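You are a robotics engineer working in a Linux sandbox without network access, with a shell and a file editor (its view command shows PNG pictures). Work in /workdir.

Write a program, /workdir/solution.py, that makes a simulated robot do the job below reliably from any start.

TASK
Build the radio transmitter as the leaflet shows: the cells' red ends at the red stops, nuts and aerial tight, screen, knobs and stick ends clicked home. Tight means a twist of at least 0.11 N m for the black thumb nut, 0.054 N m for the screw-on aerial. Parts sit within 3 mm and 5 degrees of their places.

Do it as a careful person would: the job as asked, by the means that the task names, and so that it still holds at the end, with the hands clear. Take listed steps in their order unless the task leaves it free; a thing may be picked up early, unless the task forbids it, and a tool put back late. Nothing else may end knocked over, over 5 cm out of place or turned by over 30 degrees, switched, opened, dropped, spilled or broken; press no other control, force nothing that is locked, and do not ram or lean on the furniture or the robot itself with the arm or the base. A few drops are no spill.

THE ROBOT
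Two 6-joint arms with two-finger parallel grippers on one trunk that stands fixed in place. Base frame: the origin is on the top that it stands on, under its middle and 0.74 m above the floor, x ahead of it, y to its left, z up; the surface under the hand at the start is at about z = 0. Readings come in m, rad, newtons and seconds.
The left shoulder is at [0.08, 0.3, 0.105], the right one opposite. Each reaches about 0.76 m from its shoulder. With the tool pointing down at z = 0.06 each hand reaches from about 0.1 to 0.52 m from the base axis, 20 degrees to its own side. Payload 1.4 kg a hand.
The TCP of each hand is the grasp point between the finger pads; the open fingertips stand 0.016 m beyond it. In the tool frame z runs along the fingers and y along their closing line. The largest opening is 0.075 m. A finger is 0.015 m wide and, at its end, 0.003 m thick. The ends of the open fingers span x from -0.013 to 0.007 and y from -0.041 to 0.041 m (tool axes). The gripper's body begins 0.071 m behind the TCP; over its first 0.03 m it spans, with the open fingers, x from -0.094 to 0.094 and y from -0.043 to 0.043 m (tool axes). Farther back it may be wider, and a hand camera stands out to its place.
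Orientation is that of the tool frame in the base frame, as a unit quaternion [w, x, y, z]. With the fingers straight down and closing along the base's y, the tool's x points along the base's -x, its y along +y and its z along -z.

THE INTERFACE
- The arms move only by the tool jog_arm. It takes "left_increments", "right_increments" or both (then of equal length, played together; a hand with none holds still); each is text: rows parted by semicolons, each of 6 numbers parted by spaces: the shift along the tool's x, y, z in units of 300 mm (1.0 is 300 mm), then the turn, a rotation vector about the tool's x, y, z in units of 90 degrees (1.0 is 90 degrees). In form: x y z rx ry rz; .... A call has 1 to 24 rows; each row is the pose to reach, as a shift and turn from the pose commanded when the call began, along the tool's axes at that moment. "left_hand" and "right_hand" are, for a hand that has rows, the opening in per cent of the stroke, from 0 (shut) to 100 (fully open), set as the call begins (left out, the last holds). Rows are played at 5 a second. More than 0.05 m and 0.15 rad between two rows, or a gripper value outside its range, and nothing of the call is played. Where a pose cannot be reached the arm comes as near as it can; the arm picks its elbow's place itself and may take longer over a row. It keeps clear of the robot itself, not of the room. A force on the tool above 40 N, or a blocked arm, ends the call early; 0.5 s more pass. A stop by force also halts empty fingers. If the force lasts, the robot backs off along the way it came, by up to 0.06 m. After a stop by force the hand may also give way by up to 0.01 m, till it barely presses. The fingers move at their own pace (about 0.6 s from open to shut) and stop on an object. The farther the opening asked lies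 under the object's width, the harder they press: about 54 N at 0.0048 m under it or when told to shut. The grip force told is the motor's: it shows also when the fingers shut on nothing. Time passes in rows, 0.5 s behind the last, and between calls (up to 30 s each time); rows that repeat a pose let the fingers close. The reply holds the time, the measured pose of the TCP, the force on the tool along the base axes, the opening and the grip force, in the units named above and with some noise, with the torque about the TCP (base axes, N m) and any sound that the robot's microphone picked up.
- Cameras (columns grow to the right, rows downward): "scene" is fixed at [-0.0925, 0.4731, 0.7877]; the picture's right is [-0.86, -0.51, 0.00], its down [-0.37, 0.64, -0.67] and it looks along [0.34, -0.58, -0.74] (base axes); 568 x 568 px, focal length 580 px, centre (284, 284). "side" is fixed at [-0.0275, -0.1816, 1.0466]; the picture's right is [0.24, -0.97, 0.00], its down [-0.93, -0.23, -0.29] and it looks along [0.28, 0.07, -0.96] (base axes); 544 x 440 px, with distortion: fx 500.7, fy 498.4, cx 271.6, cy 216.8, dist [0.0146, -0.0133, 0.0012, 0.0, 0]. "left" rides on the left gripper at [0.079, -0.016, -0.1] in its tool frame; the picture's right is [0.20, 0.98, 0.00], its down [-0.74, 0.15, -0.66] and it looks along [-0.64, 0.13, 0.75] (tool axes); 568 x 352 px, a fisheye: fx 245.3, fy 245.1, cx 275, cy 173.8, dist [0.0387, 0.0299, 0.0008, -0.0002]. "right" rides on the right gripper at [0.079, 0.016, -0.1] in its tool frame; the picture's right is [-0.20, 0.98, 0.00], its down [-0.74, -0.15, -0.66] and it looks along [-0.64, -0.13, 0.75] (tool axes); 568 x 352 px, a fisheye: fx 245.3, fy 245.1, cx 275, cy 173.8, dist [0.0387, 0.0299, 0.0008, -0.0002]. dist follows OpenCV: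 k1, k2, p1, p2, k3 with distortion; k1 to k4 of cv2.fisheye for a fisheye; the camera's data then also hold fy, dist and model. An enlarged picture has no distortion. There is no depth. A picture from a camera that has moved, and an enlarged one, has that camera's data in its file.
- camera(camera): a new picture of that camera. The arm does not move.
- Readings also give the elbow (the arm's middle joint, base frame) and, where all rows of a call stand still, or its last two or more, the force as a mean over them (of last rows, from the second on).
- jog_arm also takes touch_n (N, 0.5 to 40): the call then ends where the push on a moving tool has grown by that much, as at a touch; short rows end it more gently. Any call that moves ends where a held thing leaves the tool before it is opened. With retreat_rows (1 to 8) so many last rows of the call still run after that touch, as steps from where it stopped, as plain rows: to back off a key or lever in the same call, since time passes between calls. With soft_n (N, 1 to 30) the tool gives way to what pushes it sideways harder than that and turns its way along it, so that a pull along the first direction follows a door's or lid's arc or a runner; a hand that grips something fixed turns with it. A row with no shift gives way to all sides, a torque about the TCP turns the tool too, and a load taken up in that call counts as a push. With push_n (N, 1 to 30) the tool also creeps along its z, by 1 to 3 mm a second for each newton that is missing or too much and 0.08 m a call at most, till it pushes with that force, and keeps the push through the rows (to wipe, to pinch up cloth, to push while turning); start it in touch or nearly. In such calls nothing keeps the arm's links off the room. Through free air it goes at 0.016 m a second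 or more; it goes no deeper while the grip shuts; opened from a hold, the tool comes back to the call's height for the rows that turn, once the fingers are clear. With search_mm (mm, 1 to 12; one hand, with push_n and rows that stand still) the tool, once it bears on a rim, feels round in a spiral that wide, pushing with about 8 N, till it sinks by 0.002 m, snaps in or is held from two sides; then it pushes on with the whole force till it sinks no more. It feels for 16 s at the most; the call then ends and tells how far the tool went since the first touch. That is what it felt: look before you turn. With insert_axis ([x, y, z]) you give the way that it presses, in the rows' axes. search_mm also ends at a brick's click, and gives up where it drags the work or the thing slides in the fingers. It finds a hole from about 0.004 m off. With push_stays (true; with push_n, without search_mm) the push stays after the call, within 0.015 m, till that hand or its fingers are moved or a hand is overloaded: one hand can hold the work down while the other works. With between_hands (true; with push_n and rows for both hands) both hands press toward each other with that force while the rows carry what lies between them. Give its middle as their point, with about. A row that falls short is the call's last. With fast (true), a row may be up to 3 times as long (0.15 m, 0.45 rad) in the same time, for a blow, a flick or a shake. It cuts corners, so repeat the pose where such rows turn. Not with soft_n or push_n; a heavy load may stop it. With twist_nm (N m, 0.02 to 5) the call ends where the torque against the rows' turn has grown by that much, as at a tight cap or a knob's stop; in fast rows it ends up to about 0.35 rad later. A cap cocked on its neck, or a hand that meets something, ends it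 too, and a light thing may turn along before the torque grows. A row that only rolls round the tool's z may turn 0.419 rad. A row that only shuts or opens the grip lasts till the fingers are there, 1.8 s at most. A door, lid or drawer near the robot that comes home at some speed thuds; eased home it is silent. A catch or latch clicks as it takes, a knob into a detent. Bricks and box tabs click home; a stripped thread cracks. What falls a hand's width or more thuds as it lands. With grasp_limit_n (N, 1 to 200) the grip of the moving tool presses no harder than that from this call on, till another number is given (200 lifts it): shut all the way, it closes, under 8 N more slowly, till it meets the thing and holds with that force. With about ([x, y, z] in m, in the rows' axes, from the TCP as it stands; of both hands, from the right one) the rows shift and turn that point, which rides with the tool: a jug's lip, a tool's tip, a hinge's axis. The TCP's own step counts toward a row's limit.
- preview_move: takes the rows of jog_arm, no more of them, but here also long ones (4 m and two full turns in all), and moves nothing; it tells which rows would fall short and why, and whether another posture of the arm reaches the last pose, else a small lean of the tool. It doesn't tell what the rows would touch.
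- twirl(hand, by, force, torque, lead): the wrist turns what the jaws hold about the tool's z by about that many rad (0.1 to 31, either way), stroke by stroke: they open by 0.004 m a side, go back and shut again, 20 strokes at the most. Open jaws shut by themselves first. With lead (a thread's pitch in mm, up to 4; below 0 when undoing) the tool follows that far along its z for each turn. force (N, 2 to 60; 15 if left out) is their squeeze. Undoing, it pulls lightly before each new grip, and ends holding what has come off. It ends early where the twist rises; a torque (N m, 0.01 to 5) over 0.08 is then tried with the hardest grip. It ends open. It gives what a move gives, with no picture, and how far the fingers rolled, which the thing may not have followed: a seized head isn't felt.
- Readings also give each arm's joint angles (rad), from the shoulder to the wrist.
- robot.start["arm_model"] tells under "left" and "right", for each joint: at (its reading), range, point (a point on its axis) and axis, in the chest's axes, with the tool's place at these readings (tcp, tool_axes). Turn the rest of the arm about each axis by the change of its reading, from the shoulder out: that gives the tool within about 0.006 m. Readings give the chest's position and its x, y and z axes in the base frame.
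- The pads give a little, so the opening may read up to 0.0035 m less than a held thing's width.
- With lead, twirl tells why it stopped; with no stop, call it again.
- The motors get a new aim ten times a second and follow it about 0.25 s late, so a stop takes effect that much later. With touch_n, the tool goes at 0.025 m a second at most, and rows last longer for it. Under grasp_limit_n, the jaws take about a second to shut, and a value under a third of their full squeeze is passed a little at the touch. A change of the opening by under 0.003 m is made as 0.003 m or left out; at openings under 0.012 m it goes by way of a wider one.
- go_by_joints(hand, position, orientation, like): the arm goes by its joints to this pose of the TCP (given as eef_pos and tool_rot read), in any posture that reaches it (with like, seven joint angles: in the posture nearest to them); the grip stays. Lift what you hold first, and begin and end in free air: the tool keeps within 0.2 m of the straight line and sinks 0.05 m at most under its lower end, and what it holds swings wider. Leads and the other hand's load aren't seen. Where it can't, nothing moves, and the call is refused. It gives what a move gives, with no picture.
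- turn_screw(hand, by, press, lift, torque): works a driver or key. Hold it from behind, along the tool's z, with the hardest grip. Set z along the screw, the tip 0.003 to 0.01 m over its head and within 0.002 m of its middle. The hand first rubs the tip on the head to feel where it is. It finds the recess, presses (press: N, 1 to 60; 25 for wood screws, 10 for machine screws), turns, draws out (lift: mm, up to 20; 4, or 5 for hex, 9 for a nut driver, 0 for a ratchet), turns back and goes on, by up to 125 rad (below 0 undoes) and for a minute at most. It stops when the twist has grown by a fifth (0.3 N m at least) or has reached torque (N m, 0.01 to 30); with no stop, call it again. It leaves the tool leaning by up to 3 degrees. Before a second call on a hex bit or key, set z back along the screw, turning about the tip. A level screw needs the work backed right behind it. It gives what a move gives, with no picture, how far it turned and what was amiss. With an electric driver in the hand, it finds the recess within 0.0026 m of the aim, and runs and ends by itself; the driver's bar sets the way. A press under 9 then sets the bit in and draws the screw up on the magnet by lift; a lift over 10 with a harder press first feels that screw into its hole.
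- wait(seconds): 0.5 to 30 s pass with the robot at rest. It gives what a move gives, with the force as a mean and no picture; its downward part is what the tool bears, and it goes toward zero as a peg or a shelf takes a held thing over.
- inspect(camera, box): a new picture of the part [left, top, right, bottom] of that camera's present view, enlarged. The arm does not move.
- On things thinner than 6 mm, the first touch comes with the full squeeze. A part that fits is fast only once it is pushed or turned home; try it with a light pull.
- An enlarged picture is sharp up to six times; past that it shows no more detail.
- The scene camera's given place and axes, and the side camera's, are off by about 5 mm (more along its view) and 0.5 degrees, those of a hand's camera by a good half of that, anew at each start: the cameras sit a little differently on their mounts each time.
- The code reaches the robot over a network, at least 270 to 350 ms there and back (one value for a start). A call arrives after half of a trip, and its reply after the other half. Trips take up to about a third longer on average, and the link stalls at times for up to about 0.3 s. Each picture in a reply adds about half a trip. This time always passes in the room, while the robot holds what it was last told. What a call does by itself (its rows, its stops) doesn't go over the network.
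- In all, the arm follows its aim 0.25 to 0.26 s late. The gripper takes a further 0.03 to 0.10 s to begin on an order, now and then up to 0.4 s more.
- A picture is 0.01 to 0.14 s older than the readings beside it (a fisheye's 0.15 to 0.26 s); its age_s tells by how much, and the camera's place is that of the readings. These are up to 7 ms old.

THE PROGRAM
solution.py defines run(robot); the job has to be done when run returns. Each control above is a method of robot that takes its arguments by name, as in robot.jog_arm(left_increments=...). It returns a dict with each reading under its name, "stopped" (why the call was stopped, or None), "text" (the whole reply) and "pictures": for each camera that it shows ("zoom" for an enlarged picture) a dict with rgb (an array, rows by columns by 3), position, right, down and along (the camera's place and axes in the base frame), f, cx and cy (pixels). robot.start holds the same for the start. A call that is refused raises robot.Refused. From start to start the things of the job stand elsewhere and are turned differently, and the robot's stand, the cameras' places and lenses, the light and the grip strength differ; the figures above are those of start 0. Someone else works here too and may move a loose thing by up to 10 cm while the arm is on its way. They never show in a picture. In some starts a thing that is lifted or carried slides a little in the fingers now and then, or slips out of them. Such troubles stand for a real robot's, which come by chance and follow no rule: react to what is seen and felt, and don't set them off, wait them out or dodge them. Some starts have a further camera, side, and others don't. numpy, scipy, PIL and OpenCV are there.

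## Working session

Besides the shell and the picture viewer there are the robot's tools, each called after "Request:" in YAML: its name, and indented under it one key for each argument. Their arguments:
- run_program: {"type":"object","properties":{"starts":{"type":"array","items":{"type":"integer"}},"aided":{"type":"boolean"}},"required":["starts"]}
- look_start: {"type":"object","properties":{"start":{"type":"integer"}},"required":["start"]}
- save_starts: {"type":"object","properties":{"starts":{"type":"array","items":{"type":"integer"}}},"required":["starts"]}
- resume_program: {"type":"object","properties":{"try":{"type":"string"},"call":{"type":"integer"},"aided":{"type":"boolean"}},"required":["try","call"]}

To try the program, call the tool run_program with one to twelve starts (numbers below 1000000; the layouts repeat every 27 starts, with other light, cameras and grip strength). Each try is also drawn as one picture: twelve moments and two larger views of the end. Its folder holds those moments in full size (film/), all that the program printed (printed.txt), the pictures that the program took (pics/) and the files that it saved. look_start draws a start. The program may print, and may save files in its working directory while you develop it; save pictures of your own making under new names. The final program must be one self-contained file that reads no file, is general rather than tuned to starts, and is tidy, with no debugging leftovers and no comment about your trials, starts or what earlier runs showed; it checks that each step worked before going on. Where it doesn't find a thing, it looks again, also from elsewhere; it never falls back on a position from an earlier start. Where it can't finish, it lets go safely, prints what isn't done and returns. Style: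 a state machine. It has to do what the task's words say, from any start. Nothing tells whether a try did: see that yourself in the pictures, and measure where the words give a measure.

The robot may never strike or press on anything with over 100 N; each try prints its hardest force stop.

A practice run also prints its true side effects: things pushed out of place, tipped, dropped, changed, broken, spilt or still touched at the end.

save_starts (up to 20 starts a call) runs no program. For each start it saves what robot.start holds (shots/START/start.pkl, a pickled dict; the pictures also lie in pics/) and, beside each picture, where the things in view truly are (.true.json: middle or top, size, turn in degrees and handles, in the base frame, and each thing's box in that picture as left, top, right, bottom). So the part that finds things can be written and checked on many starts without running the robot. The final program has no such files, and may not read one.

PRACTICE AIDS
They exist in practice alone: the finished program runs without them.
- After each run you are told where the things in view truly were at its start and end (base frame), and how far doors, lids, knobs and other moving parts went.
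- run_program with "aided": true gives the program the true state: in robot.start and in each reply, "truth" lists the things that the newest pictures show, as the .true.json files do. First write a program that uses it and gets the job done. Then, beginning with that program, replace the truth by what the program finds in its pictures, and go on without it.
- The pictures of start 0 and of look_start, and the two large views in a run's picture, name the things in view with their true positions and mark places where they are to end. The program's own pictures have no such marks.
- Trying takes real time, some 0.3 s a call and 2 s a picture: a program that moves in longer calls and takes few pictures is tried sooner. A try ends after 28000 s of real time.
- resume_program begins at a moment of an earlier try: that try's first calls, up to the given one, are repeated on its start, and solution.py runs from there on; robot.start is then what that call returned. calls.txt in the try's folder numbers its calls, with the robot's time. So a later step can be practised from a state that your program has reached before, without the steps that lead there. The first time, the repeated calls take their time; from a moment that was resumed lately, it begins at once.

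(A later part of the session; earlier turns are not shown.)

View /workdir/view/m.jpg

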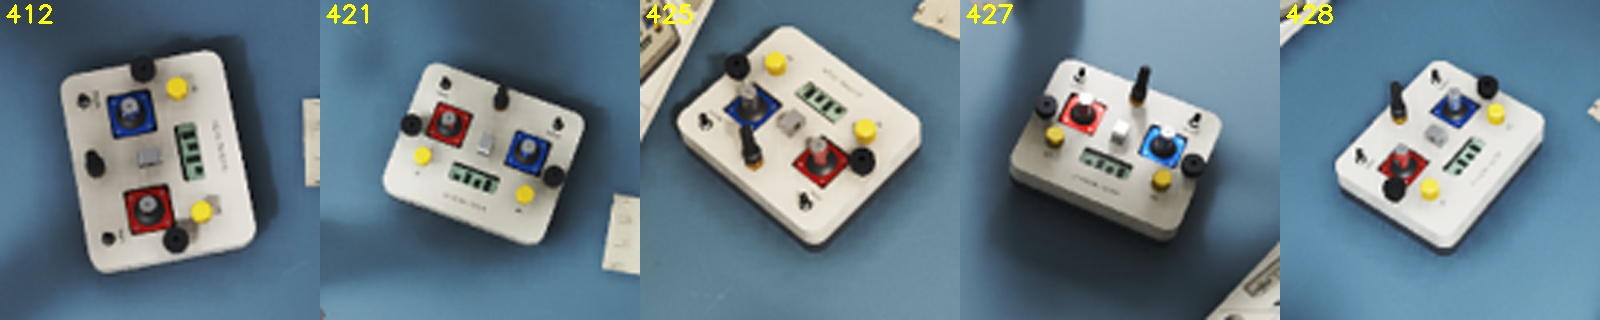

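View /workdir/view/n.jpg

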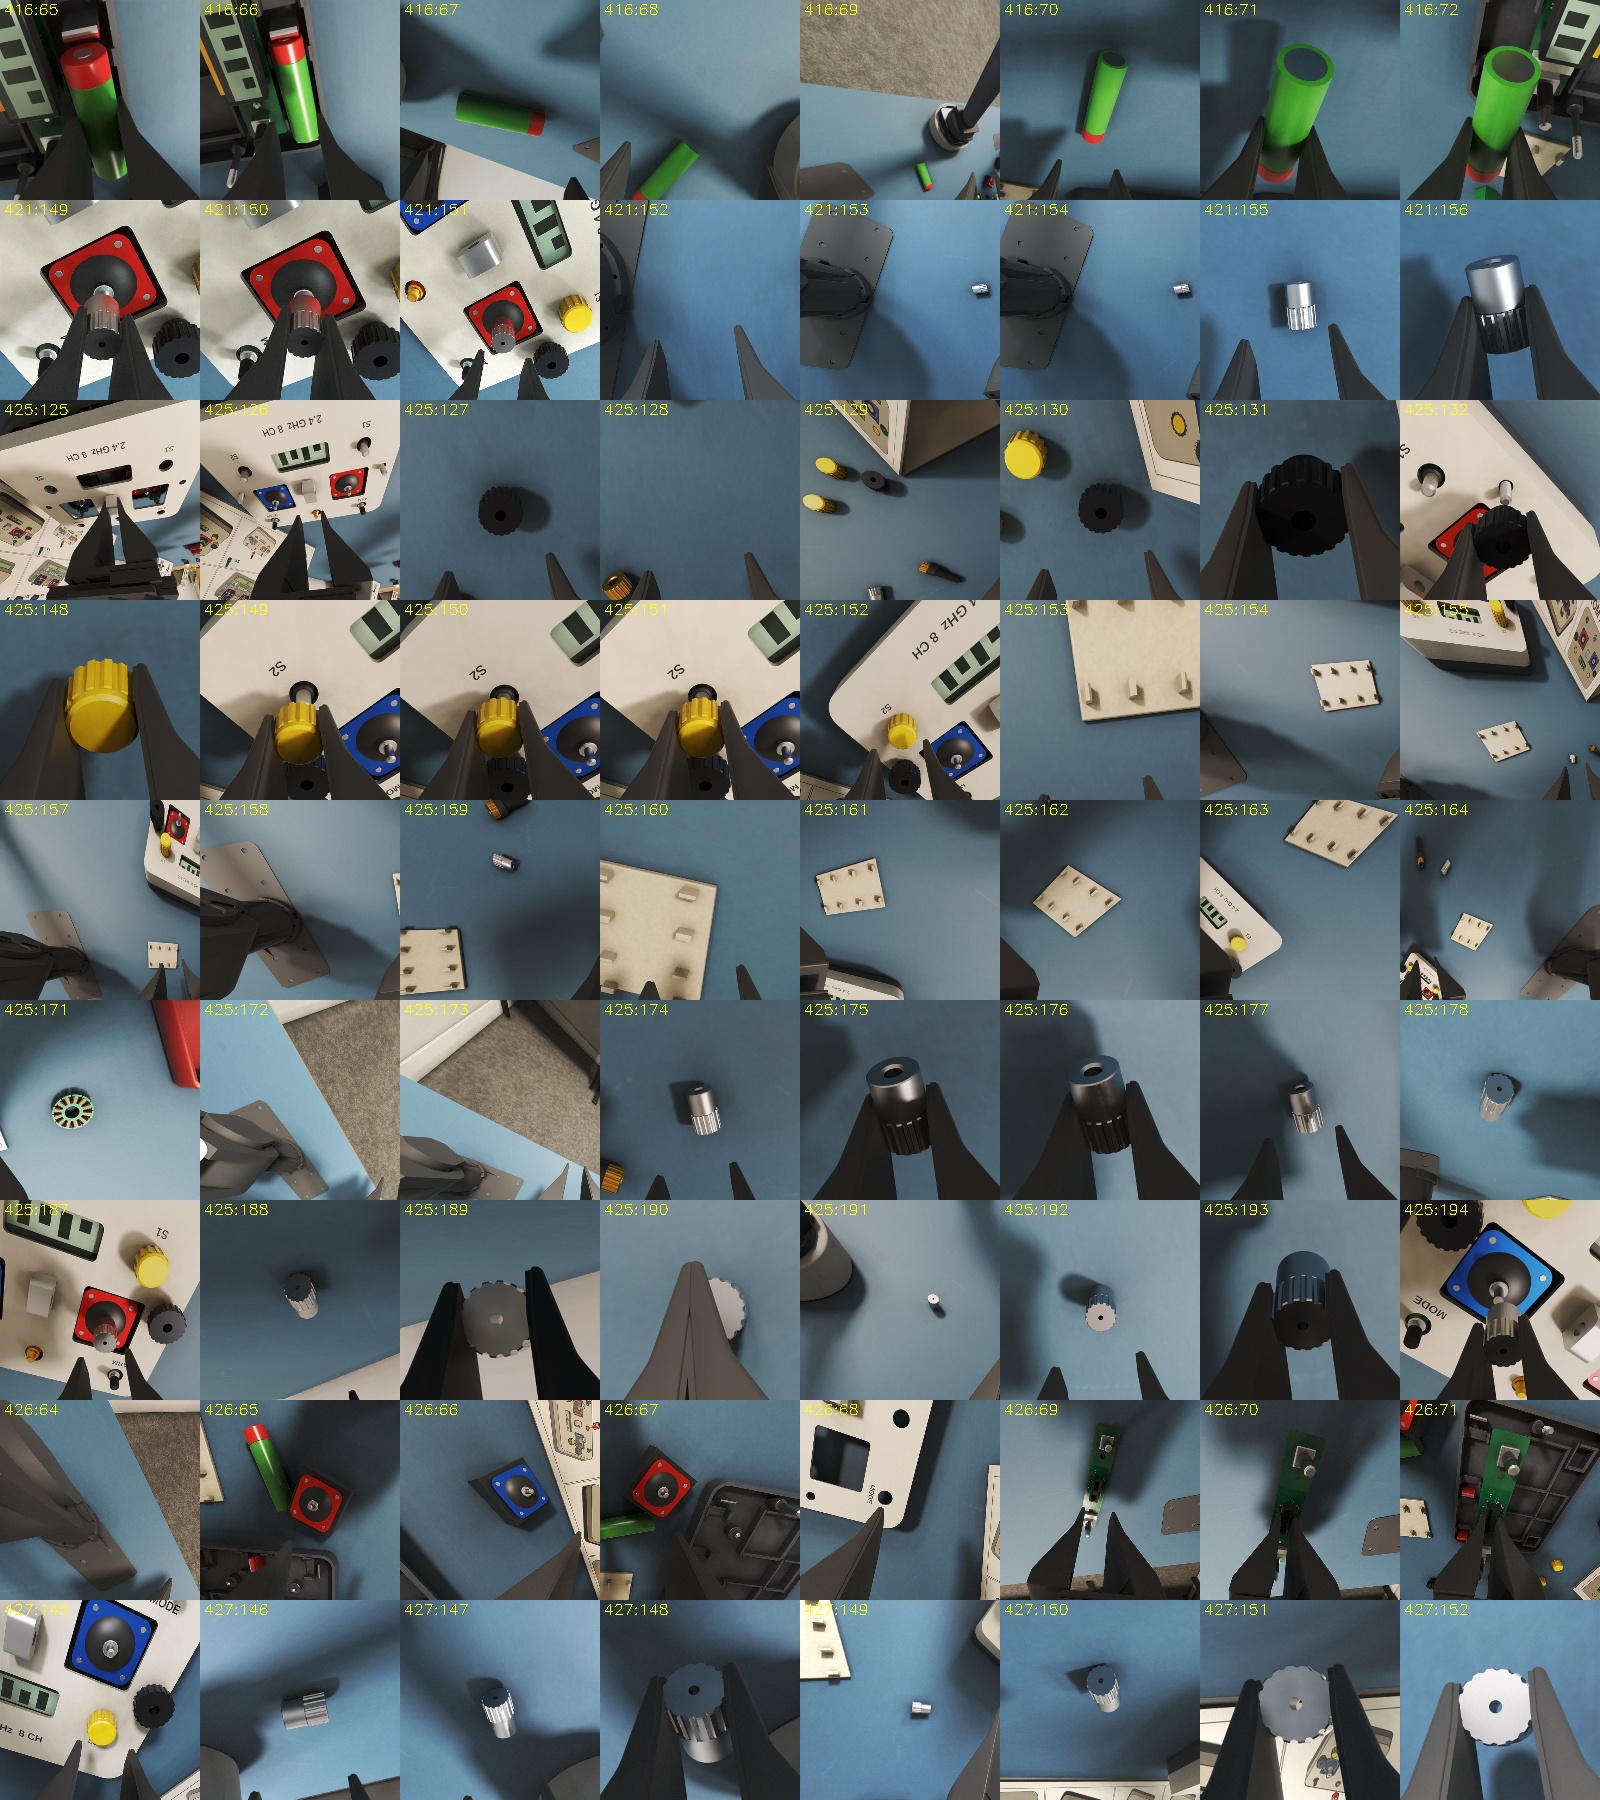

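```bash
cd /workdir; python - <<'E'
import glob,cv2,json,numpy as np
def pics(n): return sorted(glob.glob(f'/workdir/runs/037_start{n}/pics/*.png'),key=lambda p:int(p.split('/')[-1].split('_')[0]))
rows=[]
for n in (419,423,426,430):
    fs=pics(n); hit=[]
    for i in range(50,115):
        im=cv2.imread(fs[i]); h=cv2.cvtColor(im,cv2.COLOR_BGR2HSV)
        g=((h[...,0]>38)&(h[...,0]<62)&(h[...,1]>120)&(h[...,2]>45)).mean()
        if g>.035: hit.append(i)
    print(n,hit); row=[]
    for i in ([hit[0]]*16+hit)[-16:]:
        im=cv2.resize(cv2.imread(fs[i]),(200,200)); cv2.putText(im,f'{n}:{i}',(3,14),0,.5,(0,255,255),1); row.append(im)
    rows+=[np.hstack(row[:8]),np.hstack(row[8:])]
cv2.imwrite('/workdir/view/n.jpg',np.vstack(rows))
E
cmp solution.py final_037.py && echo same; grep -n "#" solution.py | grep -v "# ---" | head; python -m pyflakes solution.py 2>&1 | head; sed -n 1,25p solution.py
```

```text
419 [70, 71, 72, 73, 74, 75, 76, 77, 78, 79, 80, 81]
423 [63, 64, 65, 66, 67, 70, 72, 73, 74, 75, 76, 77, 78, 98, 103]
426 [79, 80, 81, 82, 83, 84, 85, 86, 87, 88, 89, 90, 91, 92]
430 [63, 64, 65, 66, 67, 68, 69, 70, 71, 72, 73, 74, 75, 76, 77, 95, 103]
same
python3.13: No module named pyflakes
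"""Builds the radio transmitter of the leaflet with two arms and their hand cameras."""
import contextlib
import functools
import itertools
import math

import cv2
import numpy as np
from scipy.spatial import cKDTree
from scipy.spatial.transform import Rotation

cv2.setNumThreads(1)
MM = 0.001
DEG = np.pi / 180
UP = np.array([0.0, 0.0, 1.0])


# ---------------------------------------------------------------- rigid motions

def rot(vector):
    return cv2.Rodrigues(np.asarray(vector, float))[0]


def rot_x(angle):
    c, s = np.cos(angle), np.sin(angle)
```

View /workdir/view/n.jpg

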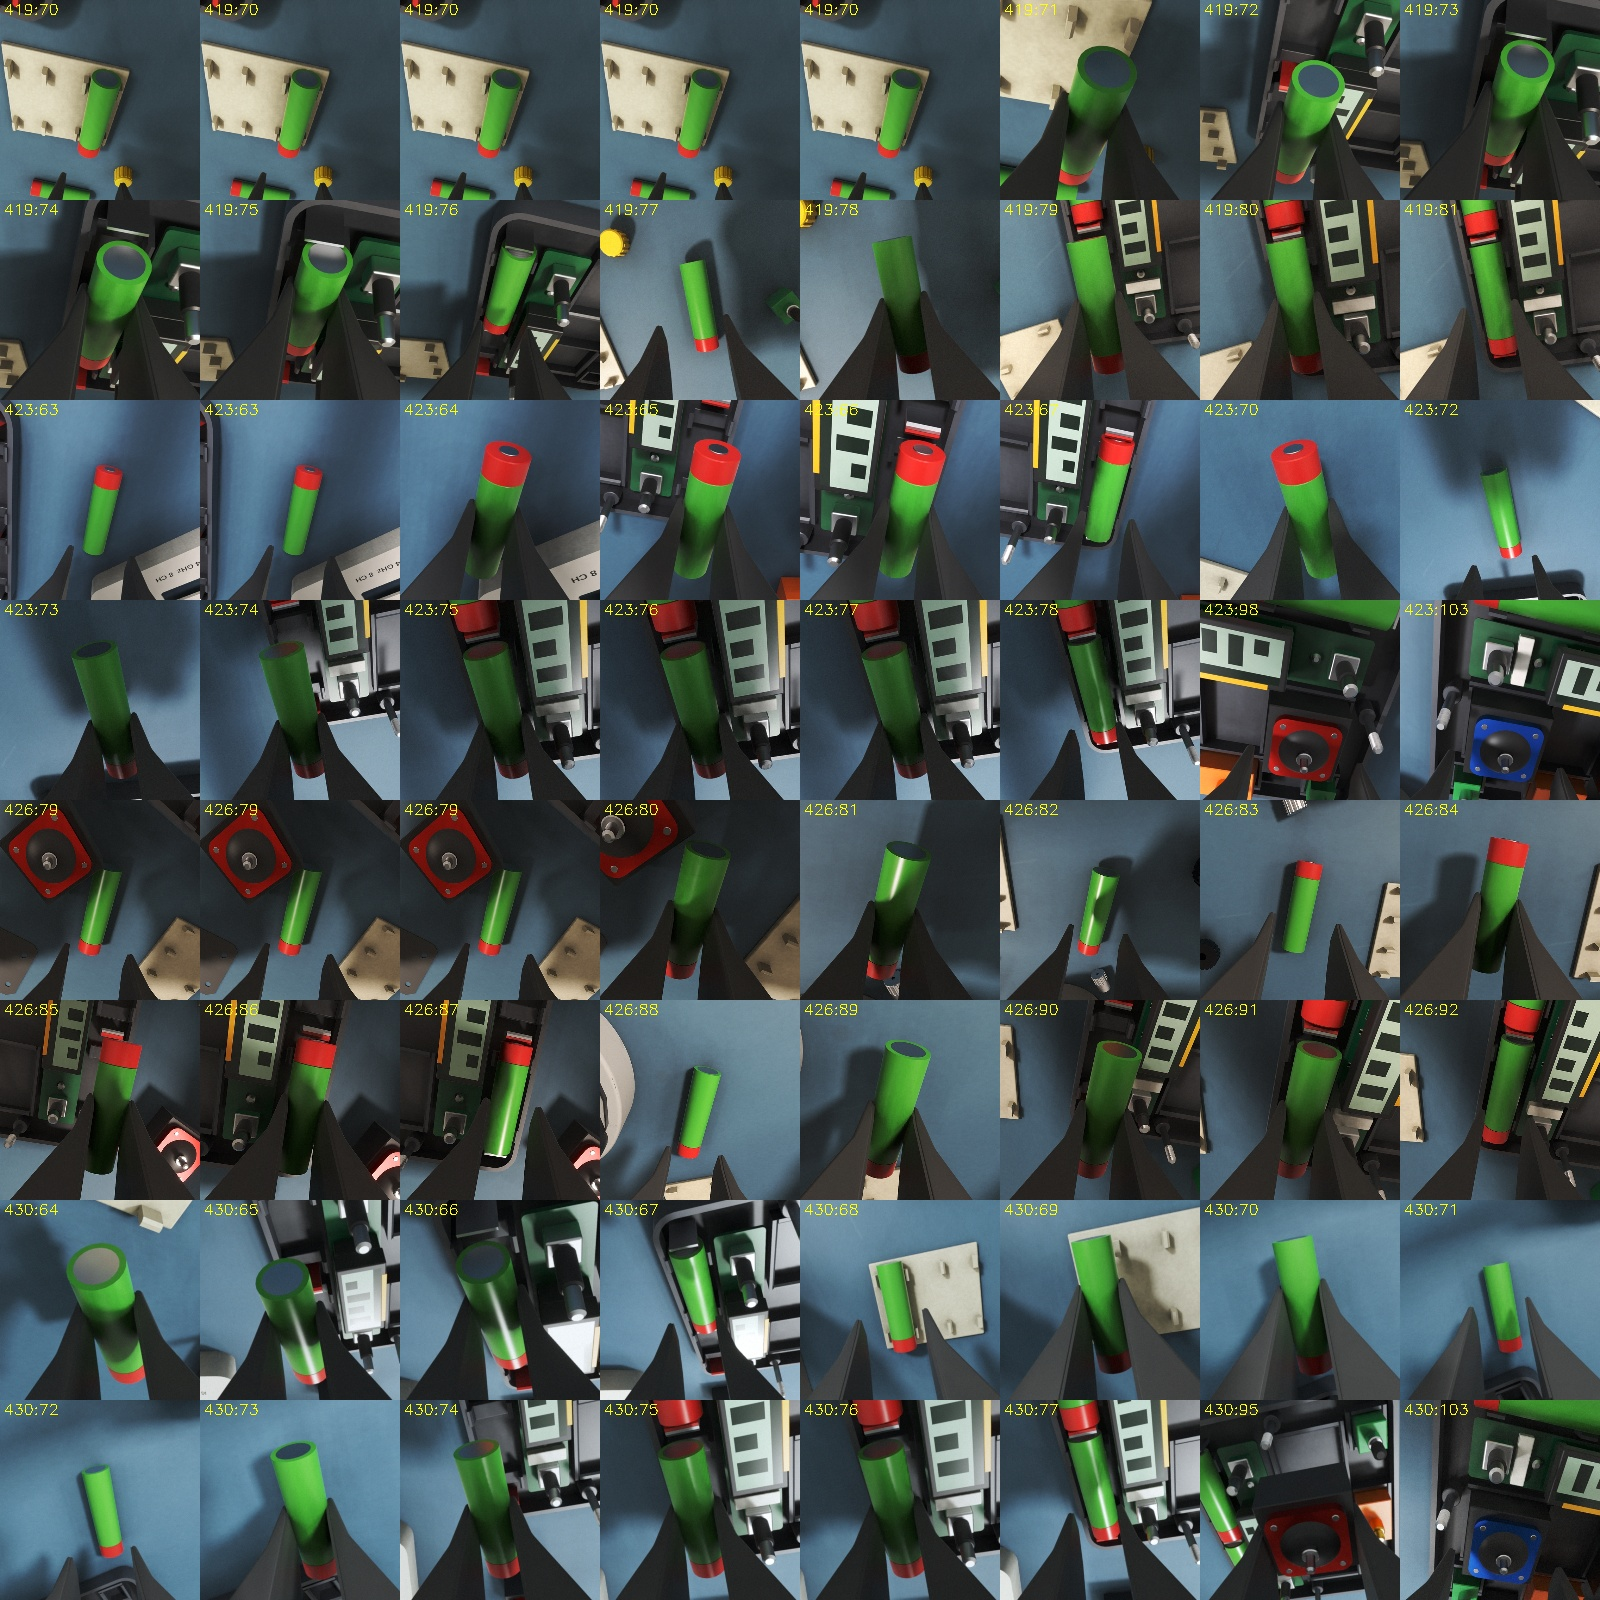

